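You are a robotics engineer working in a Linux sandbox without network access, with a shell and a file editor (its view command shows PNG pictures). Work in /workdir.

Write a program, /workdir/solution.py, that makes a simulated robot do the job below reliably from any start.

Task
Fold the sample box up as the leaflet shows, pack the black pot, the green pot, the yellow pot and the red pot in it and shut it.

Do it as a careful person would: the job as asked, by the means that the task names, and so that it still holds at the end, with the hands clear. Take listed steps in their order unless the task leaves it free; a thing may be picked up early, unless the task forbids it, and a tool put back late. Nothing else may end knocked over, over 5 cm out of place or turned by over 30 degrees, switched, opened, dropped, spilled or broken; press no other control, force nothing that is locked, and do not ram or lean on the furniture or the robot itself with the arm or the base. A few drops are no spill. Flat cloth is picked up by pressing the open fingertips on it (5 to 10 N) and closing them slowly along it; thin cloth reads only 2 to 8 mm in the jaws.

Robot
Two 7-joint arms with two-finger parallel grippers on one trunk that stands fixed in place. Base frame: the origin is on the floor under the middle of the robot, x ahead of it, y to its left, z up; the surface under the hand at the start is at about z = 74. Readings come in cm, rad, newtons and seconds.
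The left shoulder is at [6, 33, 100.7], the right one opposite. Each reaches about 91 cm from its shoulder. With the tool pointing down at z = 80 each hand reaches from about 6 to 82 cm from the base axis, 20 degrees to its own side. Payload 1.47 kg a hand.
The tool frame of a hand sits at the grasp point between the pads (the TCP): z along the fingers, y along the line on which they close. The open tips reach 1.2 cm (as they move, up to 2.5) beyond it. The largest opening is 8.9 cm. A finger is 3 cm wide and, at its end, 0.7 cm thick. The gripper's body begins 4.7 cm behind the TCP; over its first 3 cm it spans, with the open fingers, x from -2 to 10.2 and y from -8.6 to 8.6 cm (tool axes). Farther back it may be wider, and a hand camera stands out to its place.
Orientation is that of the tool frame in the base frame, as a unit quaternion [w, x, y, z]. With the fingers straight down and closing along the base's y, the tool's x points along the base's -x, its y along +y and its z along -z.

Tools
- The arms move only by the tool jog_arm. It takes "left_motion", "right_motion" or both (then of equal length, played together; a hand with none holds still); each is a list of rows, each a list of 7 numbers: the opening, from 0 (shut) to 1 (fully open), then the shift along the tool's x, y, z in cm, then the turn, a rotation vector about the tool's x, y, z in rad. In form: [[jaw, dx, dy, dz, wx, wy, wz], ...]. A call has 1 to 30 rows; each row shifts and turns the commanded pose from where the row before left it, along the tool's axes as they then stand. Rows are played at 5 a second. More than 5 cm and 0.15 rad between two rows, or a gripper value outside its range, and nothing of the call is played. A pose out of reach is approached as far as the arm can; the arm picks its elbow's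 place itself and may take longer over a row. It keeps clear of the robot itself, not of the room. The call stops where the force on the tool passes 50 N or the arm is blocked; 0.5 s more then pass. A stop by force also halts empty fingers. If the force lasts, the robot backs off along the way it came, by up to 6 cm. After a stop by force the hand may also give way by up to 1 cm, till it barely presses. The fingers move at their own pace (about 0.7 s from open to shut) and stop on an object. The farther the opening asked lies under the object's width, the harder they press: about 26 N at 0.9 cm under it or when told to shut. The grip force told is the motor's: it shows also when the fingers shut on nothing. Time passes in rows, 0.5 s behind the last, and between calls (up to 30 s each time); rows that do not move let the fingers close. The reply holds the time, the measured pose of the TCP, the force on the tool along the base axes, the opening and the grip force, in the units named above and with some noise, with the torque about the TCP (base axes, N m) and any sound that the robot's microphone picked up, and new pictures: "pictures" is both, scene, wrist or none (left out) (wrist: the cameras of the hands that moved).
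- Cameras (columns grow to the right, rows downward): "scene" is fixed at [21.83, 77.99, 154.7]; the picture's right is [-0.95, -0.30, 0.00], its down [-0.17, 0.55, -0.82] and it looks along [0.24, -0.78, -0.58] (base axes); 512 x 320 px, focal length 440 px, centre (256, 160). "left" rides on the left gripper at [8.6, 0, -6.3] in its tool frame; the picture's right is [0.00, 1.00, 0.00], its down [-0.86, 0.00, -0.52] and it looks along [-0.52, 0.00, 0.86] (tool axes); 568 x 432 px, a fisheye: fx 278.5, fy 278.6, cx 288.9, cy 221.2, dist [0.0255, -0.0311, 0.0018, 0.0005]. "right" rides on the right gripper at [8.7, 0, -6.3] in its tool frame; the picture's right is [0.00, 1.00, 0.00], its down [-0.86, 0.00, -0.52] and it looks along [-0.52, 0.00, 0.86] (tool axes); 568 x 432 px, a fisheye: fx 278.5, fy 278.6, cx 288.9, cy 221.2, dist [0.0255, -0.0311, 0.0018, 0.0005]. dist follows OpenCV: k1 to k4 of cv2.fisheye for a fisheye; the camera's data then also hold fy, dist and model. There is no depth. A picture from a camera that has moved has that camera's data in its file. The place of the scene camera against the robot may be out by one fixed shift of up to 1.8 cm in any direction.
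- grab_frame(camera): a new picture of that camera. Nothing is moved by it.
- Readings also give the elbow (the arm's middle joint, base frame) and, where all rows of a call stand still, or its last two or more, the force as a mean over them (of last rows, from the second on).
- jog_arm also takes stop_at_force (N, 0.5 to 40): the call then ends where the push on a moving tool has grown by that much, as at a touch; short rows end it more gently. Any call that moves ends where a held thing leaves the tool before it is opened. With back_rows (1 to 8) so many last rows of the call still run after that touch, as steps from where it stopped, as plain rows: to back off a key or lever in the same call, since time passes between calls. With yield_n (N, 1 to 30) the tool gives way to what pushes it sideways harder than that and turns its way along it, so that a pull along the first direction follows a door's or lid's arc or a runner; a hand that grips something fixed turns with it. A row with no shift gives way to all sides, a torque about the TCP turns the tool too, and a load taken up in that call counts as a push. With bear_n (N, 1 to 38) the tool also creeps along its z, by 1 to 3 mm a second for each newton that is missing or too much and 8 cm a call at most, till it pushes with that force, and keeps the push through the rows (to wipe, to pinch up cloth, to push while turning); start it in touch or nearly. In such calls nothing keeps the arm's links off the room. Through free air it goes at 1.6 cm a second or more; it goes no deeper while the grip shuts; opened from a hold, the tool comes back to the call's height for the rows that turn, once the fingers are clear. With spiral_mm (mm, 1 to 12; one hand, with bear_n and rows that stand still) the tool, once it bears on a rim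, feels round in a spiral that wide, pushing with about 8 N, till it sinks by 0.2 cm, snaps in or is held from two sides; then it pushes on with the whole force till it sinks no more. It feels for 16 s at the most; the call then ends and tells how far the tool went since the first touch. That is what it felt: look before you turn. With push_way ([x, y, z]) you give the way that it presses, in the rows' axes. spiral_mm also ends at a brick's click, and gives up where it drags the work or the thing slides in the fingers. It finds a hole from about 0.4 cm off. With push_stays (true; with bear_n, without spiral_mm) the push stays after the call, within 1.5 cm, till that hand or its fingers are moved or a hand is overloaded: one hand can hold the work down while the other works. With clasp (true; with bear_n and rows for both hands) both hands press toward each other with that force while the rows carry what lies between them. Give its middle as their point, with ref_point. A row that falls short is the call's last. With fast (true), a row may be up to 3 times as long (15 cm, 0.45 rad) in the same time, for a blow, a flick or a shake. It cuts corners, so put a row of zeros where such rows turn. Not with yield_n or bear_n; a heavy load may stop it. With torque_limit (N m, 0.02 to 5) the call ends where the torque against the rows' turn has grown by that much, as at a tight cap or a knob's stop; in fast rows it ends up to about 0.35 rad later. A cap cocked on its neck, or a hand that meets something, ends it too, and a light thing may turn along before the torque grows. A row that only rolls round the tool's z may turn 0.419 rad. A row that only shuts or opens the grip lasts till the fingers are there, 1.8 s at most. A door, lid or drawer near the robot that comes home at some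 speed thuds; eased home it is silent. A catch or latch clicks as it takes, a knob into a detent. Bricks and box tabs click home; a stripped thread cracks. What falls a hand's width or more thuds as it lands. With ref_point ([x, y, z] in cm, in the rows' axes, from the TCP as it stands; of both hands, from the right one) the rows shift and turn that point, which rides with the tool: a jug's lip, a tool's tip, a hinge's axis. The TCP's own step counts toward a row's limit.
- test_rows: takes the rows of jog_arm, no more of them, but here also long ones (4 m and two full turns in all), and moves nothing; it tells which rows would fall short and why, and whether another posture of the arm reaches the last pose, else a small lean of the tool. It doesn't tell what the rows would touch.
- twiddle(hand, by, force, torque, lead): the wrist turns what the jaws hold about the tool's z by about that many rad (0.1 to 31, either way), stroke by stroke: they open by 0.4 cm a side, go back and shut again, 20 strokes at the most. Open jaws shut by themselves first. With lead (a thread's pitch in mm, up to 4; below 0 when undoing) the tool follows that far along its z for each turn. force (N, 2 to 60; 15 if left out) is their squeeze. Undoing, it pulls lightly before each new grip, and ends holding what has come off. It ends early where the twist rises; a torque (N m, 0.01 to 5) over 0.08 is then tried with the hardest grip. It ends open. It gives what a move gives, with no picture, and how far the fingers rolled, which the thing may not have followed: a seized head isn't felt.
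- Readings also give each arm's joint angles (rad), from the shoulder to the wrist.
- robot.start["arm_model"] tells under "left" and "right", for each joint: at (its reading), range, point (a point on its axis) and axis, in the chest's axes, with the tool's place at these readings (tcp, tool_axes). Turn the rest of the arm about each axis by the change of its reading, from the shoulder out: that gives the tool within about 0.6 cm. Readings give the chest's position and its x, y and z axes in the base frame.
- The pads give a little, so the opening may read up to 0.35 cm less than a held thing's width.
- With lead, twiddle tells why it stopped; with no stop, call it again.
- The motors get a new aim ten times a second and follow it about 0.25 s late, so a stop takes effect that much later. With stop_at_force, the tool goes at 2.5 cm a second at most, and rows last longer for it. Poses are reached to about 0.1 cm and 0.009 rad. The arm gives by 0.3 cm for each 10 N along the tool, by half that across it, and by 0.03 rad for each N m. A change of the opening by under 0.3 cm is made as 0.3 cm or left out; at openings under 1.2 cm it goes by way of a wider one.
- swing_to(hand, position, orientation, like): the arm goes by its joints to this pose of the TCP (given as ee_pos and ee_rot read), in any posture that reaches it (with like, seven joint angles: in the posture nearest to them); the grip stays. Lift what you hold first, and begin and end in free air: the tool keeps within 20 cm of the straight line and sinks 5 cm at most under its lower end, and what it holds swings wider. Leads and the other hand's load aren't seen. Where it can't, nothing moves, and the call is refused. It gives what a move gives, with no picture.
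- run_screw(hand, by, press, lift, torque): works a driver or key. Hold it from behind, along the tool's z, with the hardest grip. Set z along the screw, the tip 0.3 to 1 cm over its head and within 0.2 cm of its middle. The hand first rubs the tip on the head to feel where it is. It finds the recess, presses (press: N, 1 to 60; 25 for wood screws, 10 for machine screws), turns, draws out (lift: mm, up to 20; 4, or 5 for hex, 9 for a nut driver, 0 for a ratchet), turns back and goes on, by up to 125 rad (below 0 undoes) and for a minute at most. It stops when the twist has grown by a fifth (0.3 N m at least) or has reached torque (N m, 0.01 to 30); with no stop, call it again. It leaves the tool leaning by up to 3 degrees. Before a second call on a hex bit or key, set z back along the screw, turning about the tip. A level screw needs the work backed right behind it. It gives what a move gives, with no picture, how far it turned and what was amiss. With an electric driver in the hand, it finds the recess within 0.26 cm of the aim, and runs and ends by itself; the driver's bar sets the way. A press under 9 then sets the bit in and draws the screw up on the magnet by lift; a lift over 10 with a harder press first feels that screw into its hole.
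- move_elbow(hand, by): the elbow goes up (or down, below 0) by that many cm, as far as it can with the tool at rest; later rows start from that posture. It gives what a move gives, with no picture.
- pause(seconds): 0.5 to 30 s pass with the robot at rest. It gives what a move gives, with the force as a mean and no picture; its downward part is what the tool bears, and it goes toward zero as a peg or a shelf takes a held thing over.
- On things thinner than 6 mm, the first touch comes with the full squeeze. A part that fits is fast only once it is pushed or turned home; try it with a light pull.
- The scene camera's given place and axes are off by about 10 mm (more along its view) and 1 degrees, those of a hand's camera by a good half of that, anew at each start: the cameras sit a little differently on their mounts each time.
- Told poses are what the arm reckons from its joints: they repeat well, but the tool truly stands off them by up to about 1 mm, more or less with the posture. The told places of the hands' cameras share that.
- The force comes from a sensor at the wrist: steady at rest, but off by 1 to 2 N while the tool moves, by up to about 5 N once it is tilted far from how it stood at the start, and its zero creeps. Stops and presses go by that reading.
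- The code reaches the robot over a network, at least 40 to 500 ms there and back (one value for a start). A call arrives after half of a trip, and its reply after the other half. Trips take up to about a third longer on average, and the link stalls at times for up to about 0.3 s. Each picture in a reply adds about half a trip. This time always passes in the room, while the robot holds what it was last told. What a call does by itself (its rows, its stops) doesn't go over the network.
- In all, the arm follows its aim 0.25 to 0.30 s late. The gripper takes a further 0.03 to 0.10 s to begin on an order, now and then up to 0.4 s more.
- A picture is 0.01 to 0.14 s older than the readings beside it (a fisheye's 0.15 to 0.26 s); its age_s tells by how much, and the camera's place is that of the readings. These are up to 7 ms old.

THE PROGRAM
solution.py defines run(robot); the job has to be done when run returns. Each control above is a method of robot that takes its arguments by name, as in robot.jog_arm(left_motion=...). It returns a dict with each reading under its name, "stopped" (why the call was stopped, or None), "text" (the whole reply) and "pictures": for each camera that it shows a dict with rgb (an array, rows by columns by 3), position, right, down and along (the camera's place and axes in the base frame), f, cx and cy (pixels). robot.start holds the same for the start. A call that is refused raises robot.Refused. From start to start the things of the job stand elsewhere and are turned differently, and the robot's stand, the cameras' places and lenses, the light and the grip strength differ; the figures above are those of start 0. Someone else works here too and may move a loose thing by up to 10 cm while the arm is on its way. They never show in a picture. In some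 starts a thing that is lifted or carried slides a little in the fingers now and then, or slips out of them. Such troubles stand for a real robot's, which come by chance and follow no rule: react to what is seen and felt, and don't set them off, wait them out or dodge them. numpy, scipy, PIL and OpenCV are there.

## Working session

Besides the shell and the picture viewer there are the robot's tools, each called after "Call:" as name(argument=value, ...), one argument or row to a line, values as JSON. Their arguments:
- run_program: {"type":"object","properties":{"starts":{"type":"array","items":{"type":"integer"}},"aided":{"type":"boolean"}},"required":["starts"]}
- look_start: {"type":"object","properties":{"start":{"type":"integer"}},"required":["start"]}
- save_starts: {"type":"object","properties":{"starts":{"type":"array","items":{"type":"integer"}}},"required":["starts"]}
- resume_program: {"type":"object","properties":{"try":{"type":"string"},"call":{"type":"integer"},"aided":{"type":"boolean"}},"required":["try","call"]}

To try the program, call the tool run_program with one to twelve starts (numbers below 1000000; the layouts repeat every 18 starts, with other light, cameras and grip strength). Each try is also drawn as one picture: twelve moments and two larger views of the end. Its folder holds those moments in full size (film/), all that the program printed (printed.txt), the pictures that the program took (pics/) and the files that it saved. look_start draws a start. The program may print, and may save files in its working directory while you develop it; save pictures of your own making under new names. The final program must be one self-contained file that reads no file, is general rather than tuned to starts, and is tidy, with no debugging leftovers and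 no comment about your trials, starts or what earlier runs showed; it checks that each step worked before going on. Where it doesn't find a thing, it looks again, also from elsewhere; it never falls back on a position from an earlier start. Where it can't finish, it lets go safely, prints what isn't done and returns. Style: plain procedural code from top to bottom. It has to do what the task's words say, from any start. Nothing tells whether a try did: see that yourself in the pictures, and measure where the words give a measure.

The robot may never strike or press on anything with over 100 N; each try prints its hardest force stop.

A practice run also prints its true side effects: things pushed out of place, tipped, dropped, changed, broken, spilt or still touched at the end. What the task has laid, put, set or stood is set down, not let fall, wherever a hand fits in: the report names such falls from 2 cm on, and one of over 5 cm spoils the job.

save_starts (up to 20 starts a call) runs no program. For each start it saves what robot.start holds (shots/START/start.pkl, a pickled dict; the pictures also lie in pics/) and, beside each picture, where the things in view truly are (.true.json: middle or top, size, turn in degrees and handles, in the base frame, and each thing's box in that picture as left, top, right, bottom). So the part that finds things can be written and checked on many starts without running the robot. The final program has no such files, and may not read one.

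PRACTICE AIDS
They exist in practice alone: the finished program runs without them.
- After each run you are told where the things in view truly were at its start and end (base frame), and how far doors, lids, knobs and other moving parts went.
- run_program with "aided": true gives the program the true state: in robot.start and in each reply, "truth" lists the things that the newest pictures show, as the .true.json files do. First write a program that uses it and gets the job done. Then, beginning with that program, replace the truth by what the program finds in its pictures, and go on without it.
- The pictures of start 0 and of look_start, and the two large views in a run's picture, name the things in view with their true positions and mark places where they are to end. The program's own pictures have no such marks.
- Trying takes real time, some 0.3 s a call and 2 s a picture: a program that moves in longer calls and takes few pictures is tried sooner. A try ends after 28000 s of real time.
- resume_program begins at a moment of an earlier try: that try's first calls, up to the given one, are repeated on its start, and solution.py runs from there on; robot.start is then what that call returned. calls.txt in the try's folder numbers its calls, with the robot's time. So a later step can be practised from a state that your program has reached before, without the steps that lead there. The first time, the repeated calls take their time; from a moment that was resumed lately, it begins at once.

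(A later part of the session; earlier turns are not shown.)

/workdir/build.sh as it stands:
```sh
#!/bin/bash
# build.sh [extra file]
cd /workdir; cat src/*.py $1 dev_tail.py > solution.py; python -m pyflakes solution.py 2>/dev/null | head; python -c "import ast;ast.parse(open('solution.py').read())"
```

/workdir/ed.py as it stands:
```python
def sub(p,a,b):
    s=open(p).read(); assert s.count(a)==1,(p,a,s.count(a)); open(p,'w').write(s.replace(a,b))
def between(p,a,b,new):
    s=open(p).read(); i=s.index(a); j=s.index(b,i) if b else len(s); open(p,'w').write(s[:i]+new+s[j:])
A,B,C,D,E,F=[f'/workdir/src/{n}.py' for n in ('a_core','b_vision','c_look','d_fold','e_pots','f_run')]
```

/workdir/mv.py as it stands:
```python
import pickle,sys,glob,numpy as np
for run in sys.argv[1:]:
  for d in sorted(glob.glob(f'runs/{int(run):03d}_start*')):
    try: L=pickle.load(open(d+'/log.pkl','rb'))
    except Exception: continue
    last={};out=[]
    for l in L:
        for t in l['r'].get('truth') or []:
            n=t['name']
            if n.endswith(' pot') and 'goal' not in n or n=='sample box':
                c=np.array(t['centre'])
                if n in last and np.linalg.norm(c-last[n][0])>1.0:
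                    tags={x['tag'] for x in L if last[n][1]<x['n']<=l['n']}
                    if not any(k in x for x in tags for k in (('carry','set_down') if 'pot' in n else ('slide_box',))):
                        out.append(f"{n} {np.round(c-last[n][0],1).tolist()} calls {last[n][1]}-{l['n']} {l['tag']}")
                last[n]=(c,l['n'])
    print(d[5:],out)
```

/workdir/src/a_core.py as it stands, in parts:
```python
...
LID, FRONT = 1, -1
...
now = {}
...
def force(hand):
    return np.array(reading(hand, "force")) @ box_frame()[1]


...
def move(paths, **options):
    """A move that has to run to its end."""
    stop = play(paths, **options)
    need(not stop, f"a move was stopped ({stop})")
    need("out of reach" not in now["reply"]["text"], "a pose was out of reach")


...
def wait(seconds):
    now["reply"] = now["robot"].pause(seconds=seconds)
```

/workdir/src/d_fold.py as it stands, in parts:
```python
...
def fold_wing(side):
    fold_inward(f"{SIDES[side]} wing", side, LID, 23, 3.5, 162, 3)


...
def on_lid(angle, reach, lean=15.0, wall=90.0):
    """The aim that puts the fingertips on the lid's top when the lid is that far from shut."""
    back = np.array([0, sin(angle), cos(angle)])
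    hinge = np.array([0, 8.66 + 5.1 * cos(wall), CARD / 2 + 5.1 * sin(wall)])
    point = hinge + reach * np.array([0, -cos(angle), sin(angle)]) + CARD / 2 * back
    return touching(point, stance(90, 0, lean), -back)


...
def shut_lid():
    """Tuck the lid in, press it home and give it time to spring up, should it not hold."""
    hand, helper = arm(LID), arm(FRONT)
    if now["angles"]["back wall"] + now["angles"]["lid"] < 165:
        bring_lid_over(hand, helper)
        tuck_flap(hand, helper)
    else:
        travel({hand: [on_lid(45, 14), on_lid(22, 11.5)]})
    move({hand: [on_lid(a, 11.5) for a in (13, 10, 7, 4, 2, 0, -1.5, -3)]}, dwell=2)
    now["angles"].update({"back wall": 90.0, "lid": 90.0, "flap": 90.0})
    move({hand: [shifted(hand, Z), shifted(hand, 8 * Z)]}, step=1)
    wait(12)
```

```bash
cd /workdir; cat src/e_pots.py src/f_run.py; cat dev_tail.py; cat pr.sh res.sh; cat fin.py
```

```text
# ------------------------------------------------- the pots and the work place

def outlines(names=PANELS):
    return [np.array(PANELS[name][3], np.float32) for name in names]


def gap(point, polygons):
    """The distance of a point in the box frame from the nearest of the polygons (below 0 inside)."""
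    return min(-cv2.pointPolygonTest(polygon, (float(point[0]), float(point[1])), True) for polygon in polygons)


def pot_stance(bearing, lean):
    return turn(bearing * Z) @ stance(0, lean)


def at_pot(spot, height, axes, opening):
    """The aim that has the pads round the cap of a pot that stands, or hangs so high, over a spot."""
    position, axes, _ = pose([spot[0], spot[1], height + 1.85], axes, POT_WIDTH, offset=(0, 0, -1.15))
    return position, axes, opening


def choose_grip(colour, hand):
    """The bearing and lean for a pot: fingers clear of its neighbours, camera clear of what stands behind."""
    pot = now["pots"][colour]
    others = [to_box(other) for name, other in now["pots"].items() if name != colour]
    walls = outlines(["floor", "lid"])
    lean = np.interp(pot[0] - now["edge"], [32, 37], [0, -25])
    outward = to_box(pot) - to_box(np.array(now["arm model"][hand]["point"][0]))
    best = None
    for bearing in range(-90, 91, 15):
        fingers = [to_box(pot) + turn(bearing * Z) @ [x, y, 0] for x in (-1.5, 0, 1.5) for y in (-4.3, -3, 3, 4.3)]
        room = min([np.linalg.norm(finger - other) - 2 for finger in fingers for other in others]
                   + [gap(finger, walls) for finger in fingers] + [0.7])
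        cost = abs(bearing - np.degrees(np.arctan2(outward[1], outward[0])) / 2) - 200 * room
        best = min(best or (cost, bearing), (cost, bearing))
    return best[1], lean


def pick_pot(colour):
    """Look at a pot from close above and grip it; give the hand and how it stands."""
    hand = "left" if now["pots"][colour][1] > 0 else "right"
    end = LID if hand == arm(LID) else FRONT
    travel({arm(-end): [pose([-2, -24 * end + 4, 24], stance(0, -10))]})
    for _ in range(3):
        bearing, lean = choose_grip(colour, hand)
        spot, axes = to_box(now["pots"][colour]), pot_stance(bearing, lean)
        high = max(9.0, tip(hand)[2] - 0.7)
        travel({hand: [at_pot(spot, high, axes, 6.0), at_pot(spot, 9, axes, 6.0)]})
        seen = find_pots(snap(hand))
        need(colour in seen, f"the {colour} pot was not where it had been")
        now["pots"].update(seen)
        if np.linalg.norm(to_box(seen[colour]) - spot) < 0.8:
            break
    spot = to_box(now["pots"][colour])
    move({hand: [at_pot(spot, 3, axes, 6.0)]}, step=2, dwell=1)
    move({hand: [at_pot(spot, 0, axes, 6.0)]}, step=0.5, dwell=1, stop_at_force=6)
    move({hand: [shifted(hand, opening=2.9)]}, dwell=3)
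    need(3.4 < reading(hand, "grip_width") < 4.4, f"the {colour} pot was not caught")
    now["holding"] = hand
    return hand, spot, bearing, lean


def carry(hand, path):
    move({hand: path}, step=2.5, dwell=1)
    need(reading(hand, "grip_width") > 3.4, "the pot slipped out of the fingers")


def set_down(hand):
    """Lower the held pot until it stands, and let it go."""
    idle = force(hand)[2]
    play({hand: [shifted(hand, (1.3 - tip(hand)[2]) * Z)]}, step=0.4, dwell=2, stop_at_force=5)
    for _ in range(30):
        if force(hand)[2] - idle < 2 and tip(hand)[2] > 0:
            play({hand: [shifted(hand, -0.2 * Z)]}, dwell=2)
    play({hand: [shifted(hand, opening=4.9)]}, dwell=3)
    now["holding"] = None
    play({hand: [shifted(hand, 8 * Z)]}, step=2)


def packed(pot):
    x, y, _ = to_box(pot)
    return abs(x) < 6.2 and abs(y) < 6.2


def pack_pot(colour):
    """Carry a pot low over the table, clear of the lid, and over the far side into a free corner."""
    inside = [to_box(pot) for pot in now["pots"].values() if packed(pot)]
    slot = max(SLOTS, key=lambda slot: min([np.linalg.norm(slot - pot) for pot in inside] + [5]))
    hand, spot, bearing, lean = pick_pot(colour)
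    taken, axes = pot_stance(bearing, lean), pot_stance(0, lean)
    lane = max(spot[0], 17)
    carry(hand, [at_pot(spot, 3.2, taken, 2.9), at_pot([lane, spot[1]], 3.2, taken, 2.9),
                 at_pot([lane, slot[1]], 3.2, axes, 2.9), at_pot([14, slot[1]], 6.2, axes, 2.9)])
    carry(hand, [at_pot(slot, 6.2, axes, 2.9), at_pot(slot, 5.5, axes, 2.9)])
    set_down(hand)


def pack_pots():
    for _ in range(3 * len(COLOURS)):
        look_for_pots()
        left = [colour for colour in COLOURS if not packed(now["pots"][colour])]
        if not left:
            return
        attempt(pack_pot, left[0])
    need(False, "not all pots are in the box")


def standing_sides():
    return [side for side, name in SIDES.items() if now["angles"][f"{name} side"] > 70]


def room_needed(goal):
    """The places that the blank passes on its way to a goal, each with the outlines that must stay free."""
    room = [(place, outlines()) for place in np.linspace(now["place"], goal, 6)[1:]] + [(goal, SIDE_LANES + END_LANES)]
    return room if standing_sides() else room + [(now["place"], SIDE_LANES)]


def in_the_way(goal):
    return [colour for colour, pot in now["pots"].items()
            if not packed(pot) and min(gap(to_box(pot, place), shapes) for place, shapes in room_needed(goal)) < 2.5]


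def put_aside(colour, goal):
    """Stand a pot on the nearest bare spot where it is in nobody's way."""
    bare = cv2.erode(now["bare table"], disc(3.0))
    spots = np.array([(now["edge"] + x, y, now["table"]) for x in range(8, 38) for y in range(-42, 43)])
    spots = spots[value_at(bare, spots) > 0]
    for spot in spots[np.argsort(np.linalg.norm(spots - now["pots"][colour], axis=1))]:
        if (all(np.linalg.norm(spot - pot) > 7.5 for name, pot in now["pots"].items() if name != colour)
                and min(gap(to_box(spot, place), shapes) for place, shapes in room_needed(goal)) > 4):
            hand, start, bearing, lean = pick_pot(colour)
            carry(hand, [at_pot(point, 3.2, pot_stance(bearing, lean), 2.9) for point in (start, to_box(spot))])
            return set_down(hand)
    need(False, f"there is no room for the {colour} pot")


def slide_box(goal):
    """Take the box by a standing side and slide it over the table."""
    hand, side, park = arm(FRONT), standing_sides()[0], np.array([-2, 26, 24])
    grip = np.array([side * (8.15 + 3.5 * cos(now["angles"][f"{SIDES[side]} side"])), 0, 2.5])
    travel({arm(LID): [pose(park, stance(0, -10))]})
    come_down({hand: pose(grip, stance(90), 3.5)})
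    move({hand: [pose(grip, stance(90))]}, dwell=3)
    need(reading(hand, "grip_width") > 0.1, "the side was not caught")
    places = np.linspace(now["place"], goal, 9)
    move({hand: [pose(grip + 0.1 * Z, stance(90), place=place) for place in places],
          arm(LID): [pose(park, stance(0, -10), place=place) for place in places]}, step=1.2, dwell=2)
    now["pots"] = {colour: to_base(to_box(pot), goal) if packed(pot) else pot for colour, pot in now["pots"].items()}
    now["place"] = np.array(goal)
    move({hand: [shifted(hand, opening=3.5)]}, dwell=3)


def best_distance():
    """How far from the robot the box is best worked on: clear of the table's edge and of the robot's body."""
    return max(now["edge"] + 14.3, NEAREST_BOX)


def well_placed():
    x, y, yaw = now["place"]
    within = best_distance() - 1 < x < min(best_distance() + 3, now["edge"] + 21)
    return within and -13 < y * now["mirror"] < 1 and abs(yaw) < 7


def make_room():
    """Clear the pots out of the way and, once a side stands, bring the box to where both hands reach all of it."""
    goals = [(best_distance() + x, y * now["mirror"], 0.0) for x in (0, 1) for y in (-6, -4, -8, -2, -10)]
    for _ in range(12):
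        look_for_pots()
        goal = min([now["place"]] * bool(well_placed()) + goals, key=lambda goal: len(in_the_way(goal)))
        if in_the_way(goal):
            attempt(put_aside, in_the_way(goal)[0], goal)
        elif goal is now["place"] or not standing_sides():
            return
        else:
            attempt(slide_box, goal)
    need(False, "the box could not be brought within reach")


# -------------------------------------------------------------------- the job

def let_go():
    """Free the hands of what they hold and lift them, the one that pins the card last."""
    for hand in HANDS:
        take_stock(hand)
    if now["holding"] and reading(now["holding"], "grip_width") > 3.4:
        set_down(now["holding"])
    now["holding"] = None
    for hand in sorted(HANDS, key=lambda hand: force(hand)[2]):
        if reading(hand, "grip_width") > 0.1:
            play({hand: [shifted(hand, opening=6.5)]}, dwell=3)
        play({hand: [shifted(hand, max(0.0, 11 - tip(hand)[2]) * Z)]}, step=2)


def attempt(step, *arguments):
    """Try a step once; tell whether it ran to its end."""
    try:
        step(*arguments)
        return True
    except (RuntimeError, now["robot"].Refused) as trouble:
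        print(f"{step.__name__}: {trouble}")
        let_go()
        return False


def work(goals, step, *arguments):
    """Repeat a step until the pictures show the folds named in goals at about these angles."""
    for tries in range(5):
        if not well_placed() or in_the_way(now["place"]):
            make_room()
        ran = attempt(step, *arguments)
        look(list(goals))
        if (ran or tries) and all(now["angles"][name] >= angle - 1.5 * tries for name, angle in goals.items()):
            return
    need(False, f"could not fold the {', '.join(goals)}")


def find_blank():
    survey()
    look()


def fold_walls():
    for side in (-1, 1) if now["place"][0] > NEAREST_BOX + 3 else (1, -1):
        work({f"{SIDES[side]} side": 84.5}, fold_side, side)
    for end in (LID, FRONT):
        work({f"{name} {ENDS[end]} ear": 75 for name in SIDES.values()}, fold_ears, end)
    work({"front wall": 85, "inner wall": 85}, fold_front)


def fold_lid():
    for side, name in SIDES.items():
        work({f"{name} wing": 89}, fold_wing, side)
    work({"flap": 52}, fold_flap)
    work({"back wall": 20}, raise_lid)


def shut_box():
    look(["back wall", "lid"])
    work({"back wall": 84, "lid": 84}, shut_lid)


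def run(robot):
    now.update(robot=robot, reply=robot.start, clicks=0, holding=None, table=74.0, mirror=1,
               place=np.array([45.0, 0.0, 0.0]), angles=dict.fromkeys(PANELS, 0.0),
               mounts={hand: np.zeros(6) for hand in HANDS})
    now["arm model"] = robot.start["arm_model"]
    now["aim"] = {hand: (*tool_pose(hand), 0.0) for hand in HANDS}
    stages = [find_blank, fold_walls, fold_lid, pack_pots, shut_box]
    for done, stage in enumerate(stages):
        try:
            stage()
        except Exception as trouble:
            print(f"Gave up: {trouble}")
            print("Not done:", ", ".join(left.__name__.replace("_", " ") for left in stages[done:]))
            let_go()
            return
    print("The box is folded, packed and shut.")
# ======================= development wrapper (not part of the final program)
import sys as _sys, pickle as _pk, copy as _cp, time as _tm, traceback as _tb
_LOG=[]; _OUT=[]; _real_print=print
_AB={'right side':'sR','left side':'sL','right front ear':'eRF','left front ear':'eLF','right back ear':'eRB','left back ear':'eLB','front wall':'fw','wall top':'wt','inner wall':'iw','back wall':'bw','lid':'lid','lid flap':'flap','right lid wing':'wR','left lid wing':'wL'}
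def _note(*a): _OUT.append(' '.join(str(x) for x in a))
def print(*a): _note('PRINT',*a); _real_print(*a)
def _tag():
    f=_sys._getframe(2); names=[]
    while f and f.f_code.co_name not in ('run','_run'):
        if f.f_code.co_name not in ('play','<listcomp>','call','do_job') and not f.f_code.co_name.startswith('_'): names.append(f.f_code.co_name)
        f=f.f_back
    return '.'.join(names[::-1][-3:])
def _truth(r):
    T=r.get('truth') or []; H={t['name'][11:]:t['now'] for t in T if 'now' in t}
    s=' '.join(f'{a}={H[n]:.0f}' for n,a in _AB.items() if n in H and abs(H[n])>.7)
    for t in T:
        if t['name']=='sample box': s+=f" box={t['centre'][:2]},{t['yaw']}"
    return s
def _snapshot(): return _cp.deepcopy({k:v for k,v in now.items() if k not in ('robot','reply')})
class _Robot:
    def __init__(s,r): s.r=r; s.start=r.start; s.Refused=r.Refused; s.n=0
    def __getattr__(s,name):
        def call(**kw):
            tag=_tag(); s.n+=1
            try: r=getattr(s.r,name)(**kw)
            except s.r.Refused as e: _note(s.n,tag,'REFUSED',e); raise
            _LOG.append(dict(n=s.n,tag=tag,name=name,kw=kw,r=dict(r),now=_snapshot()))
            if name=='grab_frame':
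                if r.get('truth'): _note(s.n,tag,'TRUE',_truth(r))
                return r
            old=now['reply']; now['reply']=r; t=f"{s.n} t={r['clock']} {tag}"
            for h in HANDS:
                if h+'_motion' in kw or kw.get('hand')==h:
                    t+=f" | {h[0]} tip={np.round(tip(h),2).tolist()} e={np.round(tool_pose(h)[0]-now['aim'][h][0],1).tolist()} F={np.round(force(h),1).tolist()} w={r[h+'_grip_width']} q={np.round(r[h+'_joint angles'],1).tolist()}"
            if r['stopped']: t+=' STOP '+str(r['stopped'])[:110]
            for l in r['text'].split('\n'):
                if not l.startswith(('left_','right_','chest','clock','stopped in','stops so far')) and 'joints allow' not in l: t+=' ## '+l
            _note(t); now['reply']=old
            return r
        return call
_fit_box=fit_box
def fit_box(*a,**k):
    t=_tm.time(); q=_fit_box(*a,**k)
    _note('   FIT',np.round(now['place'],2).tolist(),q[0],round(q[1],2),' '.join(f"{''.join(w[0] for w in n.split()) if ' ' in n else n}={v:.0f}" for n,v in now['angles'].items() if abs(v)>1.5),f'{_tm.time()-t:.1f}s', {h:np.round(m,2).tolist() for h,m in now['mounts'].items()} if k.get('calibrate') else '')
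    return q
_run=run
def run(robot):
    rb=_Robot(robot)
    try:
        if 'RESUME' in globals():
            L=_pk.load(open(RESUME[0],'rb')); e=[l for l in L if l['n']==RESUME[1]][0]
            now.update(e['now']); now.update(robot=rb,reply=[l for l in L if l['n']<=RESUME[1] and l['name']!='grab_frame'][-1]['r']); rb.n=RESUME[1]
            RESUME[2](rb)
        else: _run(rb)
    finally:
        _pk.dump(_LOG,open('log.pkl','wb')); open('out.txt','w').write('\n'.join(_OUT))
#!/bin/bash
# pr.sh run start [from] [to]
d=runs/$(printf %03d $1)_start$2
awk -v a=${3:-0} -v b=${4:-99999} '{if ($1 ~ /^[0-9]+$/) n=$1; if (n>=a && n<=b) print}' $d/out.txt | sed -E 's/ q=\[[^]]*\]//g; s/, /,/g; s/## stops so far[^#]*//; s/ w=0.0( |$)/ /g; s/ t=[0-9.]*//' | grep -E "${G:-.}" | cut -c1-${W:-230}
#!/bin/bash
# res.sh RUN START CALL 'python statements'
cat > /workdir/tmp/x.py <<F
def _go(robot):
$(echo "$4" | sed 's/^/    /')
RESUME=('/workdir/runs/$(printf %03d $1)_start$2/log.pkl',$3,_go)
F
cd /workdir; ./build.sh tmp/x.py
import pickle,sys,glob,numpy as np
AB={'right side':'sR','left side':'sL','right front ear':'eRF','left front ear':'eLF','right back ear':'eRB','left back ear':'eLB','front wall':'fw','wall top':'wt','inner wall':'iw','back wall':'bw','lid':'lid','lid flap':'flap','right lid wing':'wR','left lid wing':'wL'}
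for d in sorted(glob.glob(f'runs/{int(sys.argv[1]):03d}_start*')):
    L=pickle.load(open(d+'/log.pkl','rb'))
    pre={};post={};shut=False
    for l in L:
        if 'tuck_lid' in l['tag'] or 'shut_lid' in l['tag']: shut=True
        for t in l['r'].get('truth') or []:
            if 'now' in t and t['name'][11:] in AB: (post if shut else pre)[AB[t['name'][11:]]]=t['now']
    print(d[5:],'m',L[-1]['now']['mirror'],'t',[l['r'].get('clock') for l in L if l['r'].get('clock')][-1])
    print('  pre ',' '.join(f'{a}={pre[a]:.1f}' for a in AB.values() if a in pre))
    print('  post',' '.join(f'{a}={post[a]:.1f}' for a in AB.values() if a in post))
```

```bash
cd /workdir; for s in 18 37 56 194 116 136 155 214 233 96; do echo "== $s"; G='shut_lid|TRUE' W=200 ./pr.sh 54 $s | grep -A2 -E 'work.attempt.shut_lid|attempt.shut_lid.move' | tail -6; done; python fin.py 54
```

```text
== 18
458 attempt.shut_lid.move | r tip=[0.04,-4.38,5.35] e=[0.0,0.1,0.2] F=[-0.4,1.1,3.1] 
459 attempt.shut_lid.move | r tip=[0.03,-4.32,13.21] e=[0.0,0.0,0.0] F=[-0.2,0.4,-0.2] 
460 attempt.shut_lid.wait
462 work.look.snap TRUE sR=90 eRF=90 eLF=90 fw=89 wt=88 iw=91 lid=92 flap=87 wR=91 wL=94 box=[44.0,6.2],-178.0
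== 37
450 attempt.shut_lid.move | l tip=[0.03,-4.26,5.28] e=[0.0,0.0,0.1] F=[-0.4,0.9,3.8] 
451 attempt.shut_lid.move | l tip=[-0.03,-4.26,13.19] e=[-0.0,0.0,0.0] F=[0.2,0.3,0.3] 
452 attempt.shut_lid.wait
454 work.look.snap TRUE sL=90 eRF=90 eLF=90 fw=90 wt=86 iw=93 lid=92 flap=87 wR=95 wL=90 box=[39.0,-1.9],0.0
== 56
406 attempt.shut_lid.move | l tip=[0.02,-4.38,5.33] e=[0.0,-0.1,0.1] F=[-0.9,-0.5,2.8] 
407 attempt.shut_lid.move | l tip=[-0.01,-4.29,13.17] e=[-0.0,-0.0,-0.0] F=[-0.3,-0.6,-0.3] 
408 attempt.shut_lid.wait
410 work.look.snap TRUE sR=90 sL=90 eRF=90 fw=89 wt=88 iw=91 lid=92 flap=87 wR=96 wL=91 box=[49.3,-5.9],-1.0
== 194
354 attempt.shut_lid.move | l tip=[0.14,-4.32,5.25] e=[0.1,-0.1,0.1] F=[0.2,0.6,2.7] 
355 attempt.shut_lid.move | l tip=[0.11,-4.27,13.19] e=[0.1,-0.0,0.0] F=[-0.2,0.4,0.5] 
356 attempt.shut_lid.wait
359 work.look.snap TRUE sR=90 sL=90 eRF=90 fw=89 wt=89 iw=90 lid=92 flap=87 wR=94 wL=92 box=[49.1,-5.8],0.0
== 116
354 attempt.shut_lid.move | l tip=[0.04,-4.21,5.18] e=[0.0,0.1,-0.0] F=[-0.6,-0.0,2.7] 
355 attempt.shut_lid.move | l tip=[0.02,-4.26,13.11] e=[0.0,0.0,-0.1] F=[-0.4,-0.0,0.3] 
356 attempt.shut_lid.wait
358 work.look.snap TRUE sL=90 eRF=90 eLF=90 fw=89 wt=90 iw=90 lid=93 flap=87 wR=94 wL=92 box=[48.6,-5.5],-1.0
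== 136
345 attempt.shut_lid.move | l tip=[0.14,-4.36,5.39] e=[0.1,-0.1,0.2] F=[-0.7,-0.1,3.3] 
346 attempt.shut_lid.move | l tip=[0.11,-4.29,13.33] e=[0.1,-0.0,0.1] F=[-0.0,-0.5,0.0] 
347 attempt.shut_lid.wait
349 work.look.snap TRUE sL=90 eRF=90 eLF=90 fw=90 wt=85 iw=94 lid=92 flap=88 wR=94 wL=91 box=[44.1,-5.8],0.0
== 155
386 attempt.shut_lid.move | l tip=[0.21,-4.35,5.34] e=[0.2,-0.1,0.2] F=[1.3,-1.0,1.5] 
387 attempt.shut_lid.move | l tip=[0.21,-4.29,13.37] e=[0.2,-0.0,0.2] F=[1.0,-0.8,0.2] 
388 attempt.shut_lid.wait
391 work.look.snap TRUE sL=90 eRF=90 eLF=90 fw=89 wt=87 iw=92 lid=93 flap=87 wR=94 wL=92 box=[39.0,-5.7],0.0
== 214
354 attempt.shut_lid.move | l tip=[-0.03,-4.32,5.34] e=[-0.0,-0.0,0.2] F=[-0.2,-0.1,3.3] 
355 attempt.shut_lid.move | l tip=[-0.1,-4.29,13.22] e=[-0.1,-0.0,0.0] F=[-0.3,-0.2,-0.4] 
356 attempt.shut_lid.wait
358 work.look.snap TRUE sR=90 sL=90 eRF=90 fw=89 wt=87 iw=92 lid=93 flap=87 wR=94 wL=90 box=[49.0,-7.9],-1.0
== 233
354 attempt.shut_lid.move | r tip=[0.02,-4.33,5.37] e=[0.0,0.1,0.2] F=[-0.9,-1.4,2.0] 
355 attempt.shut_lid.move | r tip=[0.0,-4.31,13.32] e=[-0.0,0.0,0.1] F=[-0.7,-1.4,-0.1] 
356 attempt.shut_lid.wait
358 work.look.snap TRUE sR=90 eRF=90 eLF=90 fw=90 wt=86 iw=93 lid=93 flap=87 wR=92 wL=94 box=[39.3,5.9],-179.0
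== 96
385 attempt.shut_lid.move | l tip=[0.18,-4.31,5.25] e=[0.2,-0.0,0.1] F=[-0.4,-0.3,2.2] 
386 attempt.shut_lid.move | l tip=[0.08,-4.3,13.22] e=[0.1,-0.0,0.0] F=[-0.4,0.2,-0.1] 
387 attempt.shut_lid.wait
389 work.look.snap TRUE sL=90 eRF=90 eLF=90 fw=89 wt=88 iw=92 lid=93 flap=87 wR=94 wL=92 box=[43.9,-0.2],0.0
054_start116 m 1 t 896.8
  pre  sR=89.2 sL=89.2 eRF=89.6 eLF=89.6 eRB=90.7 eLB=90.6 fw=89.4 wt=89.7 iw=89.5 bw=32.1 lid=-0.5 flap=63.9 wR=94.2 wL=92.2
  post sR=89.5 sL=89.5 eRF=89.6 eLF=89.6 eRB=90.7 eLB=90.6 fw=89.4 wt=89.7 iw=89.5 bw=90.4 lid=93.0 flap=87.0 wR=94.2 wL=92.2
054_start136 m 1 t 840.2
  pre  sR=89.0 sL=89.0 eRF=89.6 eLF=89.6 eRB=90.1 eLB=91.6 fw=89.4 wt=85.3 iw=93.9 bw=30.0 lid=-0.5 flap=66.4 wR=93.6 wL=90.9
  post sR=89.5 sL=89.5 eRF=89.6 eLF=89.6 eRB=90.1 eLB=91.1 fw=89.5 wt=85.2 iw=94.0 bw=90.2 lid=92.0 flap=88.2 wR=93.5 wL=90.9
054_start155 m 1 t 1057.5
  pre  sR=89.0 sL=89.0 eRF=89.6 eLF=89.6 eRB=91.3 eLB=86.4 fw=89.4 wt=87.0 iw=92.2 bw=30.8 lid=-0.4 flap=66.7 wR=94.3 wL=91.9
  post sR=89.5 sL=89.5 eRF=89.6 eLF=89.6 eRB=91.2 eLB=90.1 fw=89.4 wt=86.9 iw=92.2 bw=90.5 lid=92.9 flap=87.1 wR=94.3 wL=91.9
054_start174 m 1 t 745.5
  pre  sR=88.0 sL=86.7 eRF=89.1 eLF=88.4 eRB=90.6 eLB=91.9 fw=51.9 wt=16.2 iw=71.5 bw=0.1 lid=-0.1 flap=0.0 wR=0.0 wL=0.1
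  post 
054_start18 m -1 t 1126.1
  pre  sR=89.1 sL=89.1 eRF=89.6 eLF=89.6 eRB=90.5 eLB=91.1 fw=89.4 wt=88.4 iw=90.8 bw=32.0 lid=-0.3 flap=67.6 wR=90.9 wL=93.9
  post sR=89.5 sL=89.5 eRF=89.6 eLF=89.6 eRB=90.5 eLB=91.0 fw=89.4 wt=88.3 iw=90.9 bw=90.5 lid=92.5 flap=87.2 wR=90.9 wL=93.8
054_start194 m 1 t 853.3
  pre  sR=89.2 sL=89.2 eRF=89.6 eLF=89.6 eRB=91.0 eLB=90.8 fw=89.4 wt=88.9 iw=90.3 bw=30.6 lid=-0.2 flap=68.5 wR=94.4 wL=91.8
  post sR=89.5 sL=89.5 eRF=89.6 eLF=89.6 eRB=91.0 eLB=90.8 fw=89.4 wt=88.9 iw=90.3 bw=90.4 lid=92.2 flap=87.4 wR=94.4 wL=91.8
054_start214 m 1 t 843.8
  pre  sR=89.0 sL=89.0 eRF=89.6 eLF=89.6 eRB=90.4 eLB=90.5 fw=89.4 wt=87.1 iw=92.1 bw=29.4 lid=-0.5 flap=63.3 wR=93.7 wL=90.3
  post sR=89.5 sL=89.5 eRF=89.6 eLF=89.6 eRB=90.4 eLB=90.5 fw=89.4 wt=87.0 iw=92.2 bw=90.4 lid=93.2 flap=86.7 wR=93.6 wL=90.3
054_start233 m -1 t 835.6
  pre  sR=89.0 sL=89.0 eRF=89.6 eLF=89.6 eRB=91.7 eLB=90.5 fw=89.4 wt=86.3 iw=92.9 bw=30.2 lid=-0.3 flap=64.0 wR=91.9 wL=93.7
  post sR=89.5 sL=89.5 eRF=89.6 eLF=89.6 eRB=91.6 eLB=90.5 fw=89.5 wt=86.2 iw=93.0 bw=90.4 lid=93.1 flap=86.9 wR=91.8 wL=93.7
054_start37 m 1 t 1045.5
  pre  sR=89.0 sL=89.0 eRF=89.6 eLF=89.6 eRB=92.2 eLB=90.8 fw=89.4 wt=86.0 iw=93.2 bw=29.8 lid=-0.4 flap=68.3 wR=94.7 wL=89.8
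  post sR=89.5 sL=89.5 eRF=89.6 eLF=89.6 eRB=92.1 eLB=90.8 fw=89.5 wt=85.9 iw=93.2 bw=90.4 lid=92.4 flap=87.3 wR=94.6 wL=89.8
054_start56 m 1 t 941.9
  pre  sR=89.1 sL=89.1 eRF=89.6 eLF=89.6 eRB=92.3 eLB=91.5 fw=89.4 wt=88.2 iw=91.0 bw=30.4 lid=-0.3 flap=66.6 wR=96.4 wL=90.8
  post sR=89.6 sL=89.5 eRF=89.6 eLF=89.6 eRB=92.2 eLB=91.5 fw=89.4 wt=88.1 iw=91.1 bw=90.3 lid=92.4 flap=87.3 wR=96.3 wL=90.7
054_start77 m 1 t 687.1
  pre  sR=87.5 sL=86.9 eRF=91.4 eLF=91.4 eRB=90.5 eLB=90.9 fw=51.8 wt=5.6 iw=70.9 bw=-0.0 lid=0.0 flap=0.0 wR=0.3 wL=0.1
  post 
054_start96 m 1 t 983.8
  pre  sR=89.1 sL=89.1 eRF=89.6 eLF=89.6 eRB=90.4 eLB=91.4 fw=89.4 wt=87.7 iw=91.5 bw=31.0 lid=-0.3 flap=66.0 wR=93.7 wL=91.8
  post sR=89.5 sL=89.6 eRF=89.6 eLF=89.6 eRB=90.4 eLB=91.3 fw=89.4 wt=87.6 iw=91.6 bw=90.4 lid=93.2 flap=86.8 wR=93.7 wL=91.8
```

```bash
cd /workdir; for s in 136 194 214; do echo "== $s"; n=$(grep -n 'not caught' runs/054_start$s/out.txt | head -1 | cut -d: -f1); sed -n "$((n-9)),$((n+1))p" runs/054_start$s/out.txt | sed -E 's/ q=\[[^]]*\]//g; s/, /,/g' | cut -c1-220; done; python mv.py 54
```

```text
== 136
252 pack_pots.look_for_pots.snap TRUE sR=89 eRF=90 eLF=90 fw=90 wt=85 iw=94 flap=66 wR=94 wL=91 box=[44.1,-5.7],0.0
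253 pack_pots.look_for_pots.snap TRUE sR=89 eRF=90 eLF=90 fw=90 wt=85 iw=94 flap=66 wR=94 wL=91 box=[44.1,-5.7],0.0
   FIT [44.1,-5.88,0.19] 408 0.99 fw=90 wt=90 iw=90 bw=29 lid=3 flap=65 ns=89 nw=94 nfe=94 nbe=89 fs=89 fw=94 ffe=101 fbe=88 0.7s 
254 t=640.0 pack_pot.pick_pot.travel | r tip=[-2.07,-20.07,23.94] e=[-0.1,-0.1,-0.1] F=[0.5,0.5,-0.1] w=0.0
255 t=642.9 pack_pot.pick_pot.travel | l tip=[23.73,31.99,9.98] e=[0.1,-0.1,-0.1] F=[0.2,-0.5,-0.1] w=5.98
256 pack_pot.pick_pot.snap TRUE eRF=90 eLF=90 eRB=90 fw=90 wt=85 iw=94 flap=66 wR=94 box=[44.1,-5.7],0.0
257 t=644.8 pack_pot.pick_pot.move | l tip=[23.77,31.93,3.96] e=[0.0,-0.1,-0.1] F=[-0.0,-0.6,0.1] w=5.98
258 t=646.8 pack_pot.pick_pot.move | l tip=[23.77,31.86,1.04] e=[0.0,-0.1,-0.0] F=[-0.0,-0.5,0.1] w=5.98
259 t=648.4 pack_pot.pick_pot.move | l tip=[23.95,31.87,0.74] e=[0.0,-0.1,0.0] F=[-0.1,-0.4,1.5] w=2.92
PRINT pack_pot: the black pot was not caught
260 t=649.3 pack_pots.attempt.let_go | r tip=[-2.06,-20.08,23.93] e=[0.0,0.0,0.0] F=[0.8,0.4,0.3] w=0.0
== 194
263 pack_pots.look_for_pots.snap TRUE sR=89 sL=89 eRF=90 fw=89 wt=89 iw=90 flap=68 wR=94 wL=92 box=[49.1,-5.8],0.0
264 pack_pots.look_for_pots.snap TRUE sR=89 sL=89 eRF=90 fw=89 wt=89 iw=90 flap=68 wR=94 wL=92 box=[49.1,-5.8],0.0
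   FIT [48.99,-5.83,-0.04] 425 0.98 fw=90 wt=90 iw=90 bw=28 lid=3 flap=69 ns=89 nw=92 nfe=93 nbe=84 fs=88 fw=94 ffe=92 fbe=81 0.7s 
265 t=655.3 pack_pot.pick_pot.travel | r tip=[-2.13,-19.98,24.08] e=[-0.1,0.0,0.1] F=[0.4,-0.1,0.1] w=0.0
266 t=657.9 pack_pot.pick_pot.travel | l tip=[21.05,17.45,9.98] e=[-0.0,-0.0,-0.1] F=[0.3,0.8,0.3] w=6.05
267 pack_pot.pick_pot.snap TRUE sR=89 eRB=91 fw=89 wt=89 iw=90 bw=31 flap=68 wR=94 box=[49.1,-5.8],0.0
268 t=659.9 pack_pot.pick_pot.move | l tip=[21.29,17.52,3.96] e=[0.1,-0.0,-0.1] F=[0.4,0.9,0.3] w=6.05
269 t=661.9 pack_pot.pick_pot.move | l tip=[21.27,17.54,1.01] e=[0.1,-0.0,-0.0] F=[0.4,0.8,0.4] w=6.05
270 t=663.8 pack_pot.pick_pot.move | l tip=[21.36,17.52,0.61] e=[0.0,-0.0,-0.0] F=[0.2,1.0,0.5] w=2.91
PRINT pack_pot: the black pot was not caught
271 t=664.6 pack_pots.attempt.let_go | r tip=[-2.12,-19.97,24.08] e=[0.0,0.0,0.0] F=[0.2,-0.2,0.4] w=0.0
== 214
311 pack_pots.look_for_pots.snap TRUE sR=89 sL=89 eRF=90 fw=89 wt=87 iw=92 flap=63 wR=94 wL=90 box=[49.0,-7.8],-1.0
312 pack_pots.look_for_pots.snap TRUE sR=89 sL=89 eRF=90 fw=89 wt=87 iw=92 flap=63 wR=94 wL=90 box=[49.0,-7.8],-1.0
   FIT [48.99,-7.73,-0.38] 454 1.0 fw=89 wt=90 iw=90 bw=29 flap=64 ns=88 nw=90 nfe=92 nbe=90 fs=87 fw=94 ffe=91 fbe=89 0.9s 
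313 t=739.0 pack_pot.pick_pot.travel | l tip=[-2.05,27.99,23.97] e=[-0.1,-0.0,-0.0] F=[0.0,0.0,-0.3] w=0.0
314 t=741.6 pack_pot.pick_pot.travel | r tip=[27.4,-9.91,10.15] e=[-0.0,-0.0,0.1] F=[0.8,1.0,0.5] w=6.04
315 pack_pot.pick_pot.snap TRUE sR=89 eRF=90 eRB=90 fw=89 wt=87 iw=92 flap=63 wR=94 wL=90 box=[49.0,-7.8],-1.0
316 t=743.5 pack_pot.pick_pot.move | r tip=[27.6,-9.99,4.25] e=[0.0,-0.0,0.2] F=[0.6,1.0,0.4] w=6.04
317 t=745.5 pack_pot.pick_pot.move | r tip=[27.57,-10.0,1.2] e=[0.0,-0.0,0.1] F=[0.7,1.0,0.3] w=6.04
318 t=747.3 pack_pot.pick_pot.move | r tip=[27.81,-9.98,0.82] e=[0.1,0.0,0.1] F=[0.7,1.0,0.5] w=2.9
PRINT pack_pot: the red pot was not caught
319 t=748.1 pack_pots.attempt.let_go | l tip=[-2.03,27.98,23.97] e=[0.0,0.0,0.0] F=[-0.1,0.1,-0.4] w=0.0
054_start116 []
054_start136 ['black pot [4.1, 3.2, 0.0] calls 256-257 pack_pot.pick_pot.move']
054_start155 []
054_start174 []
054_start18 ['yellow pot [-4.4, -1.0, 0.0] calls 397-398 pack_pot.pick_pot.move', 'yellow pot [-1.6, -0.4, 0.0] calls 398-399 pack_pot.pick_pot.move']
054_start194 ['black pot [-3.7, 7.4, 0.0] calls 267-268 pack_pot.pick_pot.move']
054_start214 ['red pot [-0.1, -9.0, 0.0] calls 315-316 pack_pot.pick_pot.move']
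054_start233 ['yellow pot [-6.1, 3.9, 0.0] calls 163-164 roll_front.come_down.move']
054_start37 []
054_start56 []
054_start77 []
054_start96 []
```

```bash
cd /workdir; W=220 ./pr.sh 54 18 394 412; cat runs/054_start18/printed.txt | head -20; ls runs/054_start18 runs/054_start18/film | head -40
```

```text
394 pack_pots.look_for_pots.snap TRUE sL=89 eRF=90 eLF=90 fw=89 wt=88 iw=91 flap=68 wR=91 wL=94 box=[44.0,6.1],-178.0
   FIT [44.08,6.19,2.1] 377 0.99 fw=90 wt=90 iw=90 bw=32 flap=66 ns=88 nw=92 nfe=93 nbe=88 fs=89 fw=93 ffe=93 fbe=86 0.7s 
395 pack_pot.pick_pot.travel | r tip=[-2.01,27.85,24.13] e=[-0.0,0.1,0.1] F=[-0.3,0.2,0.1] 
396 pack_pot.pick_pot.travel | l tip=[20.57,1.57,9.89] e=[-0.0,-0.0,-0.1] F=[-0.1,0.1,0.2] w=6.04
397 pack_pot.pick_pot.snap TRUE sL=89 eLF=90 eLB=91 wt=88 iw=91 flap=68 wR=91 wL=94 box=[44.0,6.1],-178.0
398 pack_pot.pick_pot.move | l tip=[20.51,1.56,3.9] e=[-0.0,-0.0,-0.1] F=[-0.2,-0.0,0.4] w=6.04
399 pack_pot.pick_pot.move | l tip=[20.52,1.51,0.83] e=[-0.0,0.0,-0.2] F=[-0.1,-0.1,0.3] w=6.04
400 pack_pot.pick_pot.move | l tip=[20.58,1.54,0.55] e=[-0.0,0.0,-0.2] F=[0.1,-0.6,0.8] w=3.93
401 pack_pot.carry.move | l tip=[14.15,3.65,6.79] e=[-0.1,-0.0,-0.1] F=[-0.0,0.1,-0.2] w=3.93
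402 pack_pot.carry.move | l tip=[3.68,3.59,6.07] e=[-0.1,0.0,-0.2] F=[-0.2,-0.0,-0.2] w=3.93
403 attempt.pack_pot.set_down | l tip=[3.7,3.61,1.27] e=[-0.1,-0.0,-0.2] F=[0.0,0.0,-0.1] w=3.93
404 attempt.pack_pot.set_down | l tip=[3.71,3.62,1.07] e=[-0.0,-0.0,-0.2] F=[-0.1,0.1,-0.2] w=3.93
405 attempt.pack_pot.set_down | l tip=[3.71,3.59,0.85] e=[-0.0,0.0,-0.2] F=[-0.3,0.1,-0.2] w=3.93
406 attempt.pack_pot.set_down | l tip=[3.73,3.62,0.84] e=[-0.0,-0.0,-0.0] F=[-1.3,-1.0,4.2] w=3.93
407 attempt.pack_pot.set_down | l tip=[3.7,3.62,0.97] e=[-0.0,-0.0,-0.0] F=[-0.1,0.1,0.4] w=4.91
408 attempt.pack_pot.set_down | l tip=[3.65,3.6,8.77] e=[-0.1,0.0,-0.2] F=[-0.1,-0.0,0.1] w=4.91
409 look_for_pots.go_to_lookouts.travel | l tip=[7.94,-9.98,18.79] e=[-0.1,-0.0,-0.2] F=[-0.0,0.1,0.3] | r tip=[7.93,20.0,24.15] e=[-0.1,-0.0,0.1] F=[-0.2,0.3,-0.2] 
410 look_for_pots.go_to_lookouts.travel | l tip=[8.09,-9.99,18.97] e=[0.1,-0.0,-0.0] F=[-0.1,0.1,0.3] 
411 pack_pots.look_for_pots.snap TRUE sL=89 eRF=90 eLF=90 fw=89 wt=88 iw=91 flap=68 wR=91 wL=94 box=[44.0,6.1],-178.0
412 pack_pots.look_for_pots.snap TRUE sL=89 eRF=90 eLF=90 fw=89 wt=88 iw=91 flap=68 wR=91 wL=94 box=[44.0,6.1],-178.0
   FIT [44.06,6.25,2.15] 393 0.98 fw=90 wt=90 iw=90 bw=32 flap=66 ns=88 nw=92 nfe=93 nbe=87 fs=89 fw=93 ffe=93 fbe=86 0.8s 
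fold_front: the tabs did not click home
fold_wing: the panel's edge slipped off the fingers
The box is folded, packed and shut.
runs/054_start18:
calls.txt
film
film.png
log.pkl
out.txt
pics
printed.txt
solution.py

runs/054_start18/film:
00_0s.png
01_43s.png
02_66s.png
03_102s.png
04_170s.png
05_272s.png
06_359s.png
07_496s.png
08_684s.png
09_890s.png
10_989s.png
11_1127s.png
```

```bash
cd /workdir; cp -r src src_v4; cat > tmp/e.py <<'EOF'
exec(open('ed.py').read())
sub(D,'''    move({hand: [on_lid(a, 11.5) for a in (13, 10, 7, 4, 2, 0, -1.5, -3)]}, dwell=2)
    now["angles"].update({"back wall": 90.0, "lid": 90.0, "flap": 90.0})
''','''    idle = force(hand)[2]
    move({hand: [on_lid(a, 11.5) for a in (13, 10, 7, 4, 2, 0, -1.5)]}, dwell=2)
    now["angles"].update({"back wall": 90.0, "lid": 90.0, "flap": 90.0})
    for angle in (-3, -4, -5, -6):
        move({hand: [on_lid(angle, 11.5)]}, dwell=2)
        if force(hand)[2] - idle > 4:
            break
    wait(20)
''')
sub(D,'side, LID, 23, 3.5, 162, 3)','side, LID, 23, 3.5, 164 if side < 0 else 162, 3)')
EOF
python tmp/e.py; ./build.sh; tail -25 src/d_fold.py
```

```text
    travel({helper: [before_box(-9.7, 13)]})
    push = [(-9.7, 7.6), (-9.2, 7.5), (-8.6, 6.9), (-8, 6.4), (-7.5, 6.1), (-7.2, 6)]
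    move({helper: [before_box(y, z) for y, z in push]}, step=0.5, dwell=2)
    move({hand: [on_lid(a, 10.5) for a in (23, 21, 19, 17, 15, 14, 13)]}, dwell=2)
    move({helper: [before_box(-9, 6.5), before_box(-13, 9), before_box(-22, 12)]})


def shut_lid():
    """Tuck the lid in, press it home and give it time to spring up, should it not hold."""
    hand, helper = arm(LID), arm(FRONT)
    if now["angles"]["back wall"] + now["angles"]["lid"] < 165:
        bring_lid_over(hand, helper)
        tuck_flap(hand, helper)
    else:
        travel({hand: [on_lid(45, 14), on_lid(22, 11.5)]})
    idle = force(hand)[2]
    move({hand: [on_lid(a, 11.5) for a in (13, 10, 7, 4, 2, 0, -1.5)]}, dwell=2)
    now["angles"].update({"back wall": 90.0, "lid": 90.0, "flap": 90.0})
    for angle in (-3, -4, -5, -6):
        move({hand: [on_lid(angle, 11.5)]}, dwell=2)
        if force(hand)[2] - idle > 4:
            break
    wait(20)
    move({hand: [shifted(hand, Z), shifted(hand, 8 * Z)]}, step=1)
    wait(12)
```

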